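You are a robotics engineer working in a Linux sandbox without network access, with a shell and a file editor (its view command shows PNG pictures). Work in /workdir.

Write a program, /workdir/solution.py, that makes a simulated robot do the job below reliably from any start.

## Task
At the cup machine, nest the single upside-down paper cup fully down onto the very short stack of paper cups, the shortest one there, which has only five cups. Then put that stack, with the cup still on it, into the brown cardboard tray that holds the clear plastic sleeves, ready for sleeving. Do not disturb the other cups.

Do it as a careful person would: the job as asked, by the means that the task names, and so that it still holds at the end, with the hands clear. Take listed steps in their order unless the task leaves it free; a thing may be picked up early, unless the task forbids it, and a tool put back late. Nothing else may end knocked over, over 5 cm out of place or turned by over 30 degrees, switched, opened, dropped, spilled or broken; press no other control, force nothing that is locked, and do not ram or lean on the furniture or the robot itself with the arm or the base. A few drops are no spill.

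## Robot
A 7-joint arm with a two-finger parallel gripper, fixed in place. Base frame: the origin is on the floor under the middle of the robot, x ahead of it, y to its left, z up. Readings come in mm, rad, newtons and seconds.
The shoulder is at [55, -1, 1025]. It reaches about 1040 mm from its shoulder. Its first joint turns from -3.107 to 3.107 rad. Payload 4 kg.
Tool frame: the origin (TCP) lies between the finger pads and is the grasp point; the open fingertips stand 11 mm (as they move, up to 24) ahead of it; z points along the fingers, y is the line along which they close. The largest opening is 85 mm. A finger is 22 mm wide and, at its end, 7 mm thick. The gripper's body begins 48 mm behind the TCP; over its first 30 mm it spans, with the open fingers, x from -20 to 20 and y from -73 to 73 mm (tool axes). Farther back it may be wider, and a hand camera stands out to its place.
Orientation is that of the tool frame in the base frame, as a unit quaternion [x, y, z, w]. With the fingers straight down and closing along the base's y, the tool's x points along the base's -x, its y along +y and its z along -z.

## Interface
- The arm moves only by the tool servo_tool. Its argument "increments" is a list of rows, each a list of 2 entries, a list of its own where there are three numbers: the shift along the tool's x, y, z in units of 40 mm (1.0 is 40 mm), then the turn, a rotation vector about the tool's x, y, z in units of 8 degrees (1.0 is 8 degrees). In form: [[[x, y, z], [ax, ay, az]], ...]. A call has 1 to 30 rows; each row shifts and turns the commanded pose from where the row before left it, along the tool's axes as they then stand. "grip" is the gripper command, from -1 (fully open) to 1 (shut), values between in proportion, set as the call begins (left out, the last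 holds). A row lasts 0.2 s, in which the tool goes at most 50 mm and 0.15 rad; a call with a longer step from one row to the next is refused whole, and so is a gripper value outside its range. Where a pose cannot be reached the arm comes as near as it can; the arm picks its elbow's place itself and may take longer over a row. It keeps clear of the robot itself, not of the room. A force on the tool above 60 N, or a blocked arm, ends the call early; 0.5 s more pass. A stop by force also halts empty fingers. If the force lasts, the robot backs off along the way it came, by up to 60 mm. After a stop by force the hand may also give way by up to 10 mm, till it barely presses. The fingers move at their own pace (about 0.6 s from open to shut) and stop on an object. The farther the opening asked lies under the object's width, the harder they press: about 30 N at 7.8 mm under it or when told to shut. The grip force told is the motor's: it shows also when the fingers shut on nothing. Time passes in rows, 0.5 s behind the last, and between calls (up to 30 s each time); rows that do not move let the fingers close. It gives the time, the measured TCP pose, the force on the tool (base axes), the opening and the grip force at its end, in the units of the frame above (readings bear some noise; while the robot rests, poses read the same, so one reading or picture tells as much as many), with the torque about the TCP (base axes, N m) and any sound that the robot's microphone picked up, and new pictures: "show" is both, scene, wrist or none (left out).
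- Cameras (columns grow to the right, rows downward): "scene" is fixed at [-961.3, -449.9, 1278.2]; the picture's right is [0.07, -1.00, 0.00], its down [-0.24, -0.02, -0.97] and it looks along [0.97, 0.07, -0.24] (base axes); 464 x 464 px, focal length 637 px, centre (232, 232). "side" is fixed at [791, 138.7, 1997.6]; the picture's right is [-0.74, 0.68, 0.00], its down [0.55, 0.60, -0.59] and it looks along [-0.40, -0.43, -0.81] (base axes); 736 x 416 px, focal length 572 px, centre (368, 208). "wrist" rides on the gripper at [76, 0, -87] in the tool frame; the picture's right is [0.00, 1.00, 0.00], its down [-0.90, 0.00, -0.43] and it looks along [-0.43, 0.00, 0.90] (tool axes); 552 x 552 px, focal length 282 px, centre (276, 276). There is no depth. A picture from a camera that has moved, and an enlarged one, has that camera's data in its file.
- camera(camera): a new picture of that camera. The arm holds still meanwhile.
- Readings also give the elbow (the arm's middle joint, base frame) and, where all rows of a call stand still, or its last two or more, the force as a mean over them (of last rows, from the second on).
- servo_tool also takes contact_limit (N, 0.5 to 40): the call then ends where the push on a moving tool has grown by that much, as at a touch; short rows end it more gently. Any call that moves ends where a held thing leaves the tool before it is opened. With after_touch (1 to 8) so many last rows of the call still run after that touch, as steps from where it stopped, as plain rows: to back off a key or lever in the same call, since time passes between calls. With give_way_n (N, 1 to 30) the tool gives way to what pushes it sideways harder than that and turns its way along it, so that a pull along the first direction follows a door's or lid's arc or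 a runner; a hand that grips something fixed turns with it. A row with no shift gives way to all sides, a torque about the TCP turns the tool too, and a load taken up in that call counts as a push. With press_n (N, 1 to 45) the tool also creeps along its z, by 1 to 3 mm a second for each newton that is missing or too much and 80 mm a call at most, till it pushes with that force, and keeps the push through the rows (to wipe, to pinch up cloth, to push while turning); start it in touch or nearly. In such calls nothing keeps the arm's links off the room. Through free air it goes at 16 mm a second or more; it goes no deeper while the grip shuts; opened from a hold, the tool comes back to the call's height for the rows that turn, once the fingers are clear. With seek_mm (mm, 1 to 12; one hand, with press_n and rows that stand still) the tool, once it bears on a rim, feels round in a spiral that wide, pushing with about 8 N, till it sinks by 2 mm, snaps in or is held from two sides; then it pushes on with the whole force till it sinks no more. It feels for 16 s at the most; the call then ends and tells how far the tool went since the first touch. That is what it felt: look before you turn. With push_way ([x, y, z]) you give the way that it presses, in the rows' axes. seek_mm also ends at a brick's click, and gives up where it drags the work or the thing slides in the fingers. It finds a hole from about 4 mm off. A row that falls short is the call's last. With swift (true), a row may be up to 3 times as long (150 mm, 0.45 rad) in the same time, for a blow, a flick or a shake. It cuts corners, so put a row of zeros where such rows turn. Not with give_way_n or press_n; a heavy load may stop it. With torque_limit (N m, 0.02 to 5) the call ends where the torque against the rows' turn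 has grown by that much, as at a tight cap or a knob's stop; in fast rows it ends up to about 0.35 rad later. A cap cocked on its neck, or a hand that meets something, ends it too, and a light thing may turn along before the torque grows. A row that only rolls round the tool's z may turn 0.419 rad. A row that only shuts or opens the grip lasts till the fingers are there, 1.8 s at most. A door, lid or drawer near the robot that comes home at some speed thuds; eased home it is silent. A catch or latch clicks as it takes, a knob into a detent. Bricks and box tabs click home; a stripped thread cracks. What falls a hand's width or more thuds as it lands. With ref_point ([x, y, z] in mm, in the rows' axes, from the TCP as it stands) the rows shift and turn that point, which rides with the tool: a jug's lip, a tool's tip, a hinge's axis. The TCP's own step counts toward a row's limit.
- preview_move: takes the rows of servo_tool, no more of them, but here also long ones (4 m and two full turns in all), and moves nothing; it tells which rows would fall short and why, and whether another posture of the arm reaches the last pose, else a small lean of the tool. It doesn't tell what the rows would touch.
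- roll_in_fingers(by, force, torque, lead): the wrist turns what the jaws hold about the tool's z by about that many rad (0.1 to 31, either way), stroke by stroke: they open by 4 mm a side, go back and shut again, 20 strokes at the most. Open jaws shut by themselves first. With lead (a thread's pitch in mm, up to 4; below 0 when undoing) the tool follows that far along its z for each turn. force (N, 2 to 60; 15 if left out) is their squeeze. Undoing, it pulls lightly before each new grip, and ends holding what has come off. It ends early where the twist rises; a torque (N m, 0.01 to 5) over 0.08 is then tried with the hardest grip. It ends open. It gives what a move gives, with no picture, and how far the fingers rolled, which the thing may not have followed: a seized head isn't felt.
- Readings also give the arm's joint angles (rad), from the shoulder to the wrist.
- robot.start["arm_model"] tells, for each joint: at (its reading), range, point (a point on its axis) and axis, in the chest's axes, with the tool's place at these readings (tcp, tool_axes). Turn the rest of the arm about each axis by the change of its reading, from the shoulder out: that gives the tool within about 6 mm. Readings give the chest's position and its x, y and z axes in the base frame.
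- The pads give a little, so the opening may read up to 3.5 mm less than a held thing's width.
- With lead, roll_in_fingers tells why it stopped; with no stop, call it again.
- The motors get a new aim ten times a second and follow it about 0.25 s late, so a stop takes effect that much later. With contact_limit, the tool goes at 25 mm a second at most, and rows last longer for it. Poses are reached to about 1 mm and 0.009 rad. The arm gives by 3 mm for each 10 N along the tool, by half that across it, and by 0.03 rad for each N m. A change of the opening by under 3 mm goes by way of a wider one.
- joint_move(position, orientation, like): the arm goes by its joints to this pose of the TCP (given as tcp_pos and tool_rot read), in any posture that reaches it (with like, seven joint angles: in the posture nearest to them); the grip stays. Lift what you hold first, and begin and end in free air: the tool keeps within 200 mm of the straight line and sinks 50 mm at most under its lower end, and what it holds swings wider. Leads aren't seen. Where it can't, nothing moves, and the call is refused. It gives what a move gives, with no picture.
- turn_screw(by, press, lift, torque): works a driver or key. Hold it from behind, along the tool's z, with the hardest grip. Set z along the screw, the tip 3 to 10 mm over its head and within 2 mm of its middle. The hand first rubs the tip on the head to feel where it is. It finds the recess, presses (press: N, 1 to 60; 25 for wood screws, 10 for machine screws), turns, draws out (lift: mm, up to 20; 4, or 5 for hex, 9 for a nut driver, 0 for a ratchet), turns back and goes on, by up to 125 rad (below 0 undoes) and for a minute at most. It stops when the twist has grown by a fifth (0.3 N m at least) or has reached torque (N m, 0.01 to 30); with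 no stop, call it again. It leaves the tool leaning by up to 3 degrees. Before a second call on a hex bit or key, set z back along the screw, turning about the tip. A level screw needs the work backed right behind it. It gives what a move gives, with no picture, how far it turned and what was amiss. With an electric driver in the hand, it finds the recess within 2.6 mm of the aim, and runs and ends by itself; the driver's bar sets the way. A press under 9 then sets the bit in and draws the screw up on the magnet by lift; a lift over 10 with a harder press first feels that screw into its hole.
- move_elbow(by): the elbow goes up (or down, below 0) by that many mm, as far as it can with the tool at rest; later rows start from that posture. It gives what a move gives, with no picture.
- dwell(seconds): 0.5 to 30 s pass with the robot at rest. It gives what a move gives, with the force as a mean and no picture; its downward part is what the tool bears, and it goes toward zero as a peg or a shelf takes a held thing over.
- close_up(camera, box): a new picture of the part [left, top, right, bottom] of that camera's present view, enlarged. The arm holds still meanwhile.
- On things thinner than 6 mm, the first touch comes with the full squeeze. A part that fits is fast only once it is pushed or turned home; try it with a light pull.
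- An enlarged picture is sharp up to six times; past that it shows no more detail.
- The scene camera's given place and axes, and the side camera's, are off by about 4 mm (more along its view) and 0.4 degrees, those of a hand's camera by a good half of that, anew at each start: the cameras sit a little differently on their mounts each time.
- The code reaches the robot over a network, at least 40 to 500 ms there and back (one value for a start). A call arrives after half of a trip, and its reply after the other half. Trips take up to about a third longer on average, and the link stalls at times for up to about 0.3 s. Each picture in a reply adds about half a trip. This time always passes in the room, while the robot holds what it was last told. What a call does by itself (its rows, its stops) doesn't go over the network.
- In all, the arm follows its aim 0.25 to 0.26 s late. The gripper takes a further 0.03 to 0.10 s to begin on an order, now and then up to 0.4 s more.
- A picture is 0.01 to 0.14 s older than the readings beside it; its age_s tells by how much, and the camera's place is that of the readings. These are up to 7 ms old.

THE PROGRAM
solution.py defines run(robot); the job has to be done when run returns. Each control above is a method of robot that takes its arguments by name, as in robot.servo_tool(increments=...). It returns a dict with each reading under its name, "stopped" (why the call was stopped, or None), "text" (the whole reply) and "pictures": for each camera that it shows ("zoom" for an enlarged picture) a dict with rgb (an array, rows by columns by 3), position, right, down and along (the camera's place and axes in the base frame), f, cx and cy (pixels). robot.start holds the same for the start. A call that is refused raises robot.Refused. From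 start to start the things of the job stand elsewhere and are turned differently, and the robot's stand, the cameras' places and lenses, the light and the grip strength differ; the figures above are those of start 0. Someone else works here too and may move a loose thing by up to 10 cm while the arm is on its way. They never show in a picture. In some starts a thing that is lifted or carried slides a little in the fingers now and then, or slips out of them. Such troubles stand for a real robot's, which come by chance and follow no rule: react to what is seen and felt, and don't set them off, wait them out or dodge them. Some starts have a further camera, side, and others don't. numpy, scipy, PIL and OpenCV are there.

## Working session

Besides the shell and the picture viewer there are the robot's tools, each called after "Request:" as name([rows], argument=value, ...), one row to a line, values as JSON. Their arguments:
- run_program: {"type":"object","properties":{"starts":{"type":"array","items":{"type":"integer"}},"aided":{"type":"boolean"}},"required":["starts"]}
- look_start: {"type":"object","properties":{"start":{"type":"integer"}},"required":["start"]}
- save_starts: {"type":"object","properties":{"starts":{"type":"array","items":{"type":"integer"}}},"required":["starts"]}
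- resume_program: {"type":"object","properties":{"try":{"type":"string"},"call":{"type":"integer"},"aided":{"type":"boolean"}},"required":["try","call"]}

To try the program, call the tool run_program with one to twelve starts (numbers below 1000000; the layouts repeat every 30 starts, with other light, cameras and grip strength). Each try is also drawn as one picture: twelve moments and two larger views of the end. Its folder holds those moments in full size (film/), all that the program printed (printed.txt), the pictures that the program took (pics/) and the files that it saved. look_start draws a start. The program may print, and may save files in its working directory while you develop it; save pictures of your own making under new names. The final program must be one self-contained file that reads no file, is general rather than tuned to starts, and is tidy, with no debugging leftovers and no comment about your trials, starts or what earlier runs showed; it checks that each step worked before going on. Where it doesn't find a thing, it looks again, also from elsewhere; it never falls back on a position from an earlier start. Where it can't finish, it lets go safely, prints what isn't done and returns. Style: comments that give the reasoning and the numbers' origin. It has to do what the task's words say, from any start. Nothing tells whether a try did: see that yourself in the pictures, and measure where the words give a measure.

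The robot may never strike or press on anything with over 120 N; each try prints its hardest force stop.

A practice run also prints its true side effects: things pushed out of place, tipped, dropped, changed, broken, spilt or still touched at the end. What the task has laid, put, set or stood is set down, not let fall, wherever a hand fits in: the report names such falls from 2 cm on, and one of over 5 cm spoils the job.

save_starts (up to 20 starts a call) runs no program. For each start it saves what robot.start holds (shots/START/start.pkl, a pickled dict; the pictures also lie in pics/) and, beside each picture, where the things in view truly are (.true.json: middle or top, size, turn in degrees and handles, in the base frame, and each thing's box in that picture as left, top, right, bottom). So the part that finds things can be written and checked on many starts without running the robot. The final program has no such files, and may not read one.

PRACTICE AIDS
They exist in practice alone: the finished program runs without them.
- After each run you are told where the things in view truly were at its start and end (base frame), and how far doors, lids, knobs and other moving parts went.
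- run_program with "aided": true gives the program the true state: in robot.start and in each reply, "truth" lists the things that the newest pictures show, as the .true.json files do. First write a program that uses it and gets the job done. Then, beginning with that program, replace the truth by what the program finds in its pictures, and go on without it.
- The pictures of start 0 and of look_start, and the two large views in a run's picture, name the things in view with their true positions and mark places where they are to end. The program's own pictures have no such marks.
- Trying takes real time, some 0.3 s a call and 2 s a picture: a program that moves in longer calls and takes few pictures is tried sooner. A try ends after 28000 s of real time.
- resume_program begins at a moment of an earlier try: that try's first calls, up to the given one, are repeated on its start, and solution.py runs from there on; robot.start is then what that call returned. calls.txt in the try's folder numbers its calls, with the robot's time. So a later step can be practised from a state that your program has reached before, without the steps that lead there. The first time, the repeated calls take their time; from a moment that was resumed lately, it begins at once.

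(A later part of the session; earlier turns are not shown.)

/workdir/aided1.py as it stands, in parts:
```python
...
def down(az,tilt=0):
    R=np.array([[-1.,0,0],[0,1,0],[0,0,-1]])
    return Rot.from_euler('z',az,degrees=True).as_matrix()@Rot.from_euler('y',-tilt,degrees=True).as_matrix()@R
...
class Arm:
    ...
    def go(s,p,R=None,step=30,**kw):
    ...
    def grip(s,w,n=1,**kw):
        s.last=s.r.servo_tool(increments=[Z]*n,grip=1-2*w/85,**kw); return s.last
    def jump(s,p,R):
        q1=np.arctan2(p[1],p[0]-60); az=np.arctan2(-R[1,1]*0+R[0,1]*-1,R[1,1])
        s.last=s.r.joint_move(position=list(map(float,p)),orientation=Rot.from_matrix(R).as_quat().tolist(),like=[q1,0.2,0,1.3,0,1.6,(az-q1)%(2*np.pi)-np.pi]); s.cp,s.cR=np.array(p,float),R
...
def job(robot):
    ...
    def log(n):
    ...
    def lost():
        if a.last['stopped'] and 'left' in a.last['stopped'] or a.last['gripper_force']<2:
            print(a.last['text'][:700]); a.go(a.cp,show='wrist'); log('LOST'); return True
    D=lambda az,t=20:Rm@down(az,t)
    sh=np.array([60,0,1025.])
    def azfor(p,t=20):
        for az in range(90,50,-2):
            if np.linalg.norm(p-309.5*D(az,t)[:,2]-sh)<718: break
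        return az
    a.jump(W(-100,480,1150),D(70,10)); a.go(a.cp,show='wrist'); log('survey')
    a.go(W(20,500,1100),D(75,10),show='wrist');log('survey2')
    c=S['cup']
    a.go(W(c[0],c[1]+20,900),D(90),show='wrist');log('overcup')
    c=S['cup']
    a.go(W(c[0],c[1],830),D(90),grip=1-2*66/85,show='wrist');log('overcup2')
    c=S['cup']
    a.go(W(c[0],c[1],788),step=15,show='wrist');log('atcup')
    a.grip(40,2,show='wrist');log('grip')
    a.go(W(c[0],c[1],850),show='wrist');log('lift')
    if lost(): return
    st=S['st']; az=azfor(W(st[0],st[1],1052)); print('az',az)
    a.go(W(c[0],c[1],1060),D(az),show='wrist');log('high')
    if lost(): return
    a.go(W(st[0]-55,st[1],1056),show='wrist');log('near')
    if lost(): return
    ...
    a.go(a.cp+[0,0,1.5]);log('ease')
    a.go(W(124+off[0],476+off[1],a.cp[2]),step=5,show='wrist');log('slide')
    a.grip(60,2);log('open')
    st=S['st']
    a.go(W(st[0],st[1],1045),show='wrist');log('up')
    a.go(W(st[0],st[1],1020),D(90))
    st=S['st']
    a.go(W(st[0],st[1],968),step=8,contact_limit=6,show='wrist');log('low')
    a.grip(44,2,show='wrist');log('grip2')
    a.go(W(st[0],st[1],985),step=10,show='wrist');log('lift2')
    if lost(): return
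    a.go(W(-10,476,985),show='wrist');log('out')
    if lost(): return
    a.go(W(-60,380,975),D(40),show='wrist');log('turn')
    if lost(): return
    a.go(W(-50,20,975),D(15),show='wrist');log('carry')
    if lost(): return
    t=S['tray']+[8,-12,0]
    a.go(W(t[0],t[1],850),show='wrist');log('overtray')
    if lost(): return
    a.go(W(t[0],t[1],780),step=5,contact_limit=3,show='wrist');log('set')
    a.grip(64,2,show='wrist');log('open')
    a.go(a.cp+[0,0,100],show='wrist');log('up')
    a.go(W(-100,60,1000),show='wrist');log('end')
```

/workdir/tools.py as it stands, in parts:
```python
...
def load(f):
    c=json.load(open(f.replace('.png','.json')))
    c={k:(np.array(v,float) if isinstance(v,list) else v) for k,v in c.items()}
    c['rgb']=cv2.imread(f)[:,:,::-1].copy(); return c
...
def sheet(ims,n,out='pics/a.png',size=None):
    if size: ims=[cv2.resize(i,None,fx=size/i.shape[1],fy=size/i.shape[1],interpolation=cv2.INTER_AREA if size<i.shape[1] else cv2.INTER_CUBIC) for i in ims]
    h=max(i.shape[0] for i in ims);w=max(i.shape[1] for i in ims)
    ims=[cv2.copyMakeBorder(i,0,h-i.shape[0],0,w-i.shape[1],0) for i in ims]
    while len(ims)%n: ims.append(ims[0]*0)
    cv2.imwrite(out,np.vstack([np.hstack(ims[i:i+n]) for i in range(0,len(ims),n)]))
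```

```bash
cd /workdir
tail -22 runs/007_start11/log.txt | cut -c1-200; for s in 3 7 9 10 14; do echo == $s; grep -E '^(lift|high|near|down|lift2|out|turn|carry|overtray|set|end) ' runs/007_start$s/log.txt | sed 's/stopped in row.*by as much/STOP/'| cut -c1-150; done
```

```text
ease [ 149.  472. 1002.] Fz -0.6 op 45.4 17.0 34.4   | st [149. 474. 973.] t0 | cup [149. 473. 987.] t1
slide [ 124.  475. 1001.] Fz -0.5 op 45.4 16.9 36.3   | st [125. 476. 972.] t1 | cup [125. 476. 987.] t1
open [ 125.  475. 1001.] Fz -0.4 op 60.2 0.0 37.7   | st [125. 477. 970.] t0 | cup [125. 477. 985.] t0
up [ 124.  476. 1047.] Fz 0.2 op 60.2 0.1 38.7   | st [125. 477. 970.] t0 | cup [125. 477. 985.] t0
low [124. 478. 967.] Fz -0.2 op 60.2 0.1 42.5   | st [125. 477. 970.] t0 | cup [125. 477. 985.] t0
grip2 [125. 478. 968.] Fz -0.5 op 49.9 25.2 43.8   | st [125. 477. 971.] t0 | cup [124. 477. 985.] t0
lift2 [124. 478. 985.] Fz -0.7 op 49.9 25.1 45.0   | st [124. 477. 988.] t0 | cup [ 124.  477. 1002.] t0
out [-10. 478. 985.] Fz -0.5 op 44.5 0.1 47.2   | st [-17. 437. 785.] t0 | cup [-17. 437. 800.] t0
time: 47.2
tcp_pos: [464.5, 86.1, 985.3]
tool_rot: [0.698, -0.695, -0.121, -0.124]
contact_force: [0.3, 0.3, -0.5]
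moment: [-0.01, -0.01, -0.03]
opening: 44.5
gripper_force: 0.1
joint angles: [-0.183, 0.318, -0.175, 1.752, -0.33, 1.103, -1.395]
elbow: [184.3, -27.0, 1426.0]
joints allow a turn about the tool's z of: [1.745, -5.934]
chest position: [-0.0, -0.0, 1024.9]
chest axes: [[1.0, 0.0, 0.0], [0.0, 1.0, 0.0], [0.0, 0.0, 1.0]]
heard: thud
LOST [ -9. 478. 985.] Fz 0.0 op 44.5 0.0 48.2 stopped in row 1: the held thing left the tool; the commande  | st [-17. 437. 785.] t0 | cup [-17. 437. 800.] t0
== 3
lift [-14. 542. 850.] Fz 0.0 op 45.6 18.0 24.9   | st [136. 480. 970.] t0 | cup [-14. 544. 837.] t1
high [ -15.  541. 1060.] Fz -0.7 op 45.6 17.7 27.1   | st [136. 480. 970.] t0 | cup [ -15.  542. 1047.] t1
near [  81.  480. 1055.] Fz 0.4 op 45.6 18.0 28.7   | st [136. 480. 970.] t0 | cup [  81.  481. 1042.] t1
down [137. 479. 998.] Fz 1.1 op 45.6 17.9 33.3 STOP   | st [137. 480. 971.] t0 | cup [136. 480. 985.] t1
lift2 [124. 475. 985.] Fz 0.0 op 50.0 18.0 44.1   | st [124. 476. 987.] t0 | cup [ 124.  476. 1002.] t0
out [-11. 476. 984.] Fz -1.3 op 50.0 18.8 45.8   | st [-12. 477. 987.] t0 | cup [ -12.  477. 1001.] t0
turn [-59. 380. 975.] Fz 0.3 op 50.0 18.4 48.1   | st [-59. 380. 978.] t0
carry [-49.  20. 976.] Fz -0.3 op 50.0 18.0 52.3   | st [-50.  20. 977.] t1 | cup [-50.  20. 992.] t1
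overtray [ 10. -12. 850.] Fz 0.1 op 50.0 17.8 54.0   | st [ 10. -12. 851.] t1 | cup [ 10. -12. 865.] t1
set [ 10. -11. 796.] Fz 1.8 op 50.0 18.2 57.4 STOP   | st [  9. -11. 797.] t1 | cup [  9. -11. 811.] t1
end [-102.   58.  998.] Fz -0.3 op 64.4 0.0 63.2   | st [  9. -12. 797.] t1 | cup [  9. -12. 812.] t1
== 7
lift [-13. 544. 850.] Fz -0.1 op 45.6 22.5 15.4   | st [133. 467. 970.] t0 | cup [-13. 543. 837.] t1
high [ -14.  544. 1060.] Fz -0.1 op 45.6 21.9 17.5   | st [133. 467. 970.] t0 | cup [ -14.  543. 1048.] t1
near [  77.  467. 1057.] Fz 0.1 op 45.6 22.1 19.0   | st [133. 467. 970.] t0 | cup [  77.  466. 1044.] t1
down [133. 468. 998.] Fz 0.3 op 45.6 21.9 23.3 STOP   | st [133. 468. 971.] t0 | cup [134. 467. 985.] t1
lift2 [124. 475. 986.] Fz -0.2 op 50.0 23.0 33.5   | st [124. 475. 989.] t0 | cup [ 124.  475. 1004.] t0
out [-10. 477. 984.] Fz -0.8 op 50.0 22.4 35.1   | st [-10. 477. 987.] t0 | cup [ -10.  477. 1002.] t0
turn [-60. 380. 976.] Fz 0.7 op 50.0 22.9 37.4   | st [-59. 380. 980.] t0
carry [-52.  19. 973.] Fz -0.2 op 50.0 22.0 40.6   | st [-52.  20. 976.] t0 | cup [-52.  20. 991.] t0
overtray [  7. -12. 848.] Fz 0.6 op 50.0 22.9 42.2   | st [  7. -13. 852.] t0 | cup [  6. -12. 866.] t0
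set [  7. -11. 793.] Fz 1.1 op 50.0 23.0 45.5 STOP   | st [  7. -11. 796.] t0 | cup [  7. -11. 811.] t0
end [-100.   60. 1001.] Fz 0.2 op 64.2 0.0 50.0   | st [  8. -12. 797.] t0 | cup [  8. -12. 812.] t0
== 9
lift [-15. 542. 849.] Fz 1.0 op 46.2 31.6 13.6   | st [152. 462. 970.] t0 | cup [-15. 542. 837.] t2
high [ -14.  542. 1062.] Fz 0.1 op 46.2 30.5 15.8   | st [152. 462. 970.] t0 | cup [ -15.  542. 1050.] t2
near [  98.  461. 1057.] Fz 0.5 op 46.2 31.2 17.6   | st [152. 462. 970.] t0 | cup [  98.  461. 1046.] t2
down [152. 462. 997.] Fz 1.0 op 46.2 30.7 22.3 STOP   | st [152. 462. 971.] t1 | cup [151. 462. 986.] t2
lift2 [127. 478. 985.] Fz -0.1 op 50.1 30.7 35.0   | st [126. 478. 988.] t1 | cup [ 126.  478. 1003.] t1
out [ -8. 477. 987.] Fz 0.0 op 50.1 31.1 36.8   | st [ -9. 477. 990.] t1 | cup [  -9.  477. 1005.] t1
turn [-58. 381. 975.] Fz -0.6 op 50.1 31.0 39.2   | st [-59. 381. 977.] t1
carry [-49.  21. 974.] Fz -0.6 op 50.1 31.0 42.6   | st [-49.  21. 977.] t1 | cup [-49.  21. 992.] t1
overtray [  9. -11. 852.] Fz 0.5 op 50.1 30.5 44.6   | st [  9. -11. 855.] t1 | cup [  9. -11. 869.] t1
set [ 10. -12. 794.] Fz 1.2 op 50.1 31.0 48.1 STOP   | st [ 10. -11. 797.] t1 | cup [ 10. -11. 811.] t1
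end [-101.   60.  999.] Fz 0.0 op 64.7 0.0 53.1   | st [ 10. -11. 797.] t1 | cup [ 10. -11. 812.] t1
== 10
lift [-14. 542. 851.] Fz -0.7 op 46.1 19.7 24.5   | st [136. 473. 970.] t0 | cup [-15. 542. 839.] t1
high [ -13.  542. 1060.] Fz -1.3 op 46.1 19.6 26.6   | st [136. 473. 970.] t0 | cup [ -13.  542. 1049.] t1
near [  81.  472. 1056.] Fz -0.7 op 46.1 19.0 28.1   | st [136. 473. 970.] t0 | cup [  81.  472. 1044.] t1
down [136. 473. 997.] Fz 0.8 op 46.1 19.7 32.5 STOP   | st [137. 473. 971.] t1 | cup [136. 473. 985.] t1
lift2 [123. 477. 986.] Fz 0.2 op 50.3 25.3 42.9   | st [123. 477. 988.] t0 | cup [ 123.  477. 1003.] t0
out [-11. 476. 986.] Fz 0.1 op 50.3 25.5 44.6   | st [-11. 475. 988.] t0 | cup [ -11.  475. 1003.] t0
turn [-60. 380. 975.] Fz 0.2 op 50.3 25.7 46.8   | st [-60. 380. 978.] t0
carry [-48.  19. 974.] Fz -0.1 op 50.3 26.3 50.1   | st [-49.  19. 977.] t0 | cup [-49.  19. 992.] t0
overtray [ 10. -13. 850.] Fz 1.1 op 50.3 26.1 51.8   | st [  9. -13. 853.] t0 | cup [  9. -13. 867.] t0
set [  9. -12. 794.] Fz 1.9 op 50.3 25.6 55.2 STOP   | st [  9. -12. 796.] t0 | cup [  9. -12. 811.] t0
end [-98.  60. 999.] Fz -0.5 op 63.8 0.1 59.8   | st [  9. -12. 797.] t0 | cup [  9. -12. 812.] t0
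== 14
lift [-14. 542. 850.] Fz -0.6 op 45.6 26.9 12.9   | st [121. 456. 970.] t0 | cup [-14. 542. 839.] t1
high [ -14.  542. 1060.] Fz -0.7 op 45.6 26.1 15.1   | st [121. 456. 970.] t0 | cup [ -14.  542. 1048.] t1
near [  65.  457. 1056.] Fz -1.0 op 45.6 26.0 16.7   | st [121. 456. 970.] t0 | cup [  66.  457. 1044.] t1
down [120. 456. 997.] Fz 0.5 op 45.6 26.0 21.5 STOP   | st [120. 457. 971.] t0 | cup [121. 456. 985.] t1
lift2 [122. 477. 985.] Fz -0.3 op 50.1 33.6 32.8   | st [122. 476. 989.] t1 | cup [ 122.  476. 1003.] t1
out [-10. 476. 986.] Fz -0.2 op 50.1 33.5 34.5   | st [-10. 475. 990.] t1 | cup [ -10.  475. 1004.] t1
turn [-60. 381. 975.] Fz -0.5 op 50.1 33.8 37.0   | st [-62. 380. 978.] t1
carry [-51.  21. 975.] Fz -0.2 op 50.1 34.2 40.4   | st [-52.  21. 978.] t1 | cup [-52.  21. 993.] t1
overtray [  7. -11. 850.] Fz -0.2 op 50.1 34.8 42.3   | st [  6. -12. 853.] t1 | cup [  6. -12. 868.] t1
set [  7. -11. 793.] Fz 1.3 op 50.1 34.4 45.9 STOP   | st [  7. -11. 796.] t1 | cup [  7. -11. 811.] t1
end [-101.   60.  999.] Fz 0.2 op 64.0 0.0 50.8   | st [  6. -11. 797.] t1 | cup [  6. -12. 812.] t1
```

```bash
cd /workdir; ls runs/007_start11/film; python3 - <<'E'
from tools import *
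import pickle
L=pickle.load(open('runs/007_start11/log.pkl','rb'))
ims=[]
for l in L:
    if l['tag'] in('survey','survey2','overcup','overcup2','grip','near','up','grip2','out'):
        im=l['pic']['rgb'][:,:,::-1].copy();cv2.putText(im,l['tag'],(5,25),0,0.8,(0,255,255),2);ims.append(im)
L=pickle.load(open('runs/007_start3/log.pkl','rb'))
for l in L:
    if l['tag'] in('carry','overtray','end'):
        im=l['pic']['rgb'][:,:,::-1].copy();cv2.putText(im,l['tag'],(5,25),0,0.8,(0,255,255),2);ims.append(im)
sheet(ims,4,size=420)
E
```

```text
00_0s.png
01_14s.png
02_14s.png
03_19s.png
04_25s.png
05_30s.png
06_30s.png
07_36s.png
08_43s.png
09_48s.png
10_48s.png
11_48s.png
```

View /workdir/pics/a.png

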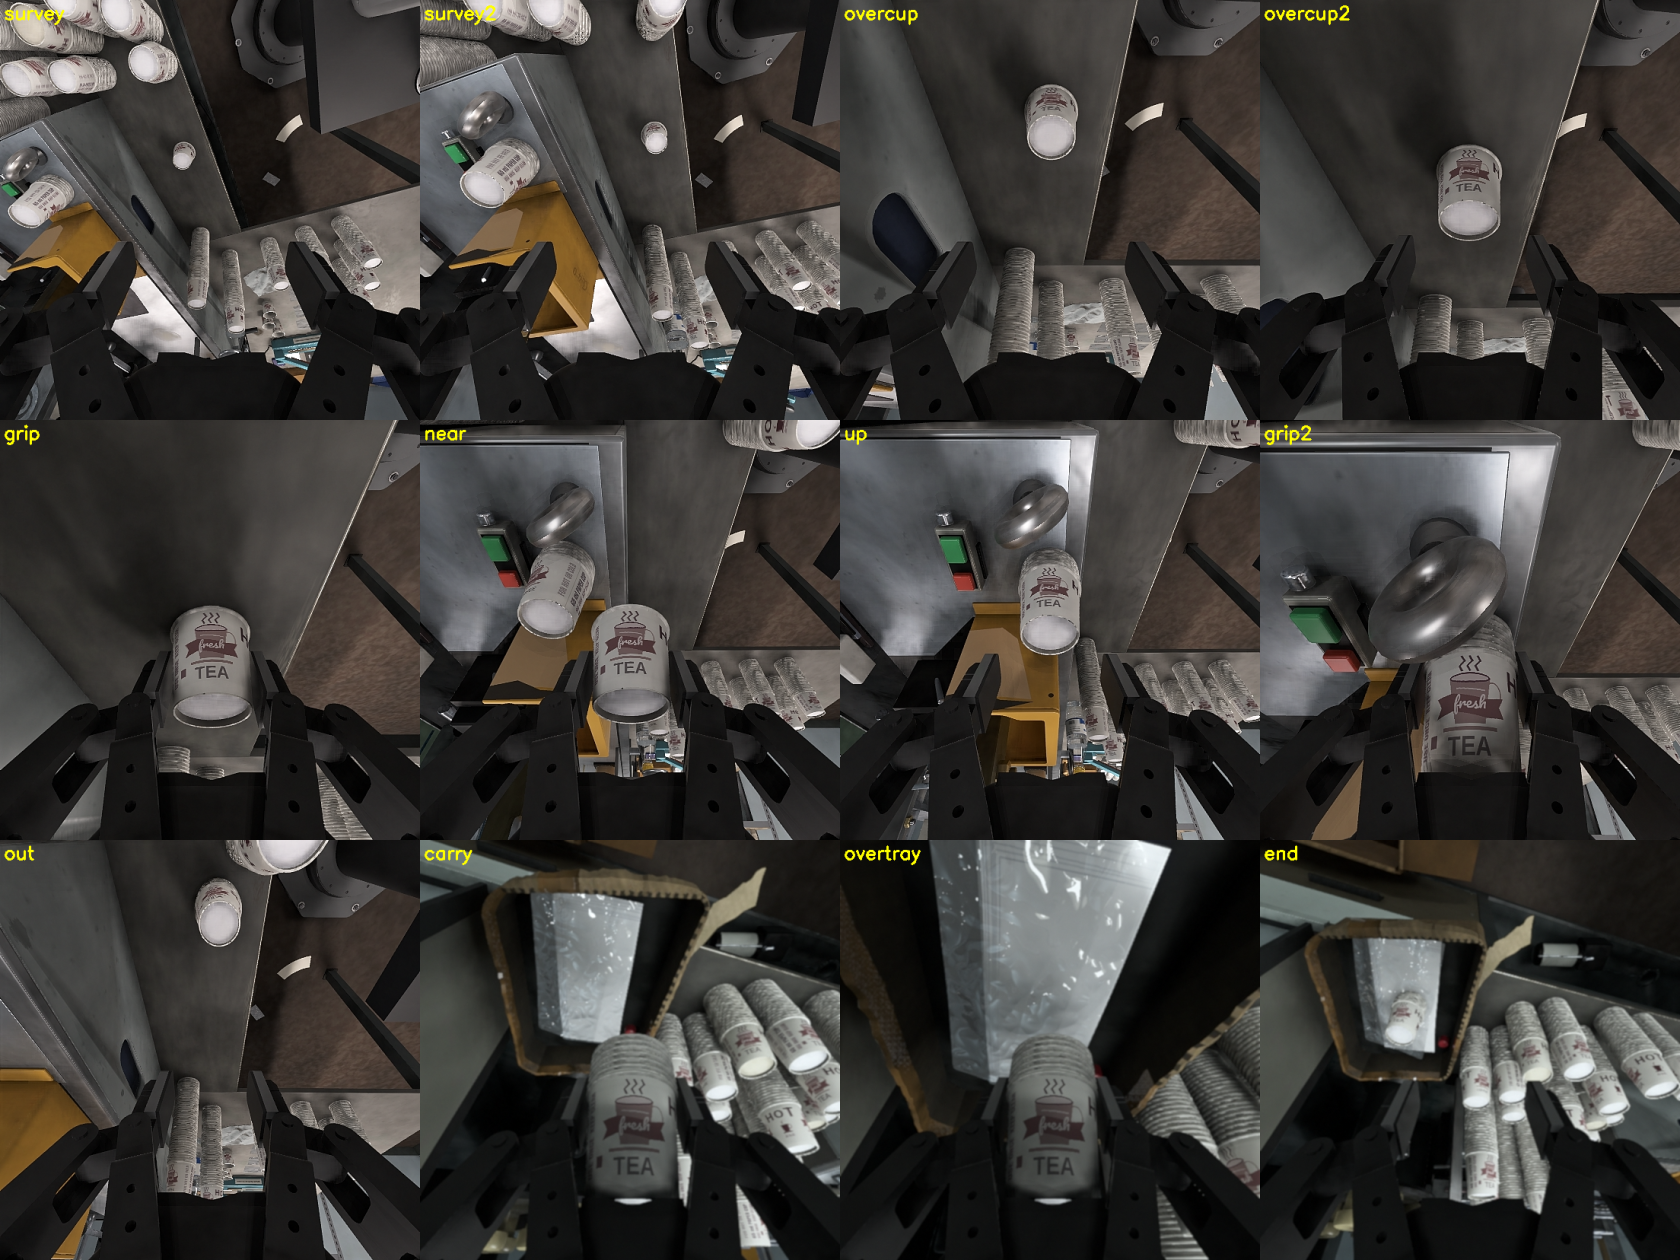

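```bash
cd /workdir
python3 - <<'E'
s=open('aided1.py').read()
s=s.replace("""    a.jump(W(-100,480,1150),D(70,10)); a.go(a.cp,show='wrist'); log('survey')
    a.go(W(20,500,1100),D(75,10),show='wrist');log('survey2')
""","""    S['cup']=np.array([-14,542,775.])
    a.jump(np.array([440.,0,1200]),down(180,-45)); a.go(a.cp,show='wrist'); log('v1')
    for n,c in (('v2',(-40,600,1290)),('v3',(-40,230,1290)),('v4',(50,430,1290))):
        R=D(180,-35); a.go(W(*c)-R@[76,0,-87],R,step=40,show='wrist'); log(n)
    a.go(W(-10,540,1100),D(100,10),step=40)
""")
s=s.replace("""a.go(a.cp,show='wrist'); log('LOST'); return True""","""a.go(a.cp,show='wrist'); log('LOST')
            a.go(np.array([*a.cp[:2],1150]))
            for n,c in (('l2',(-40,600,1290)),('l3',(-40,230,1290)),('l4',(50,430,1290))):
                R=D(170,-35); a.go(W(*c)-R@[76,0,-87],R,step=40,show='wrist'); log(n)
            return True""")
s=s.replace("a.go(W(c[0],c[1],788),step=15,show='wrist');log('atcup')","a.go(W(c[0],c[1],788),step=15);log('atcup')")
s=s.replace("a.grip(44,2,show='wrist');log('grip2')","a.grip(44,2);log('grip2')").replace("a.grip(64,2,show='wrist');log('open')","a.grip(64,2);log('open')")
open('solution.py','w').write(s); open('aided1.py','w').write(s)
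E
```

```text
(no output)
```

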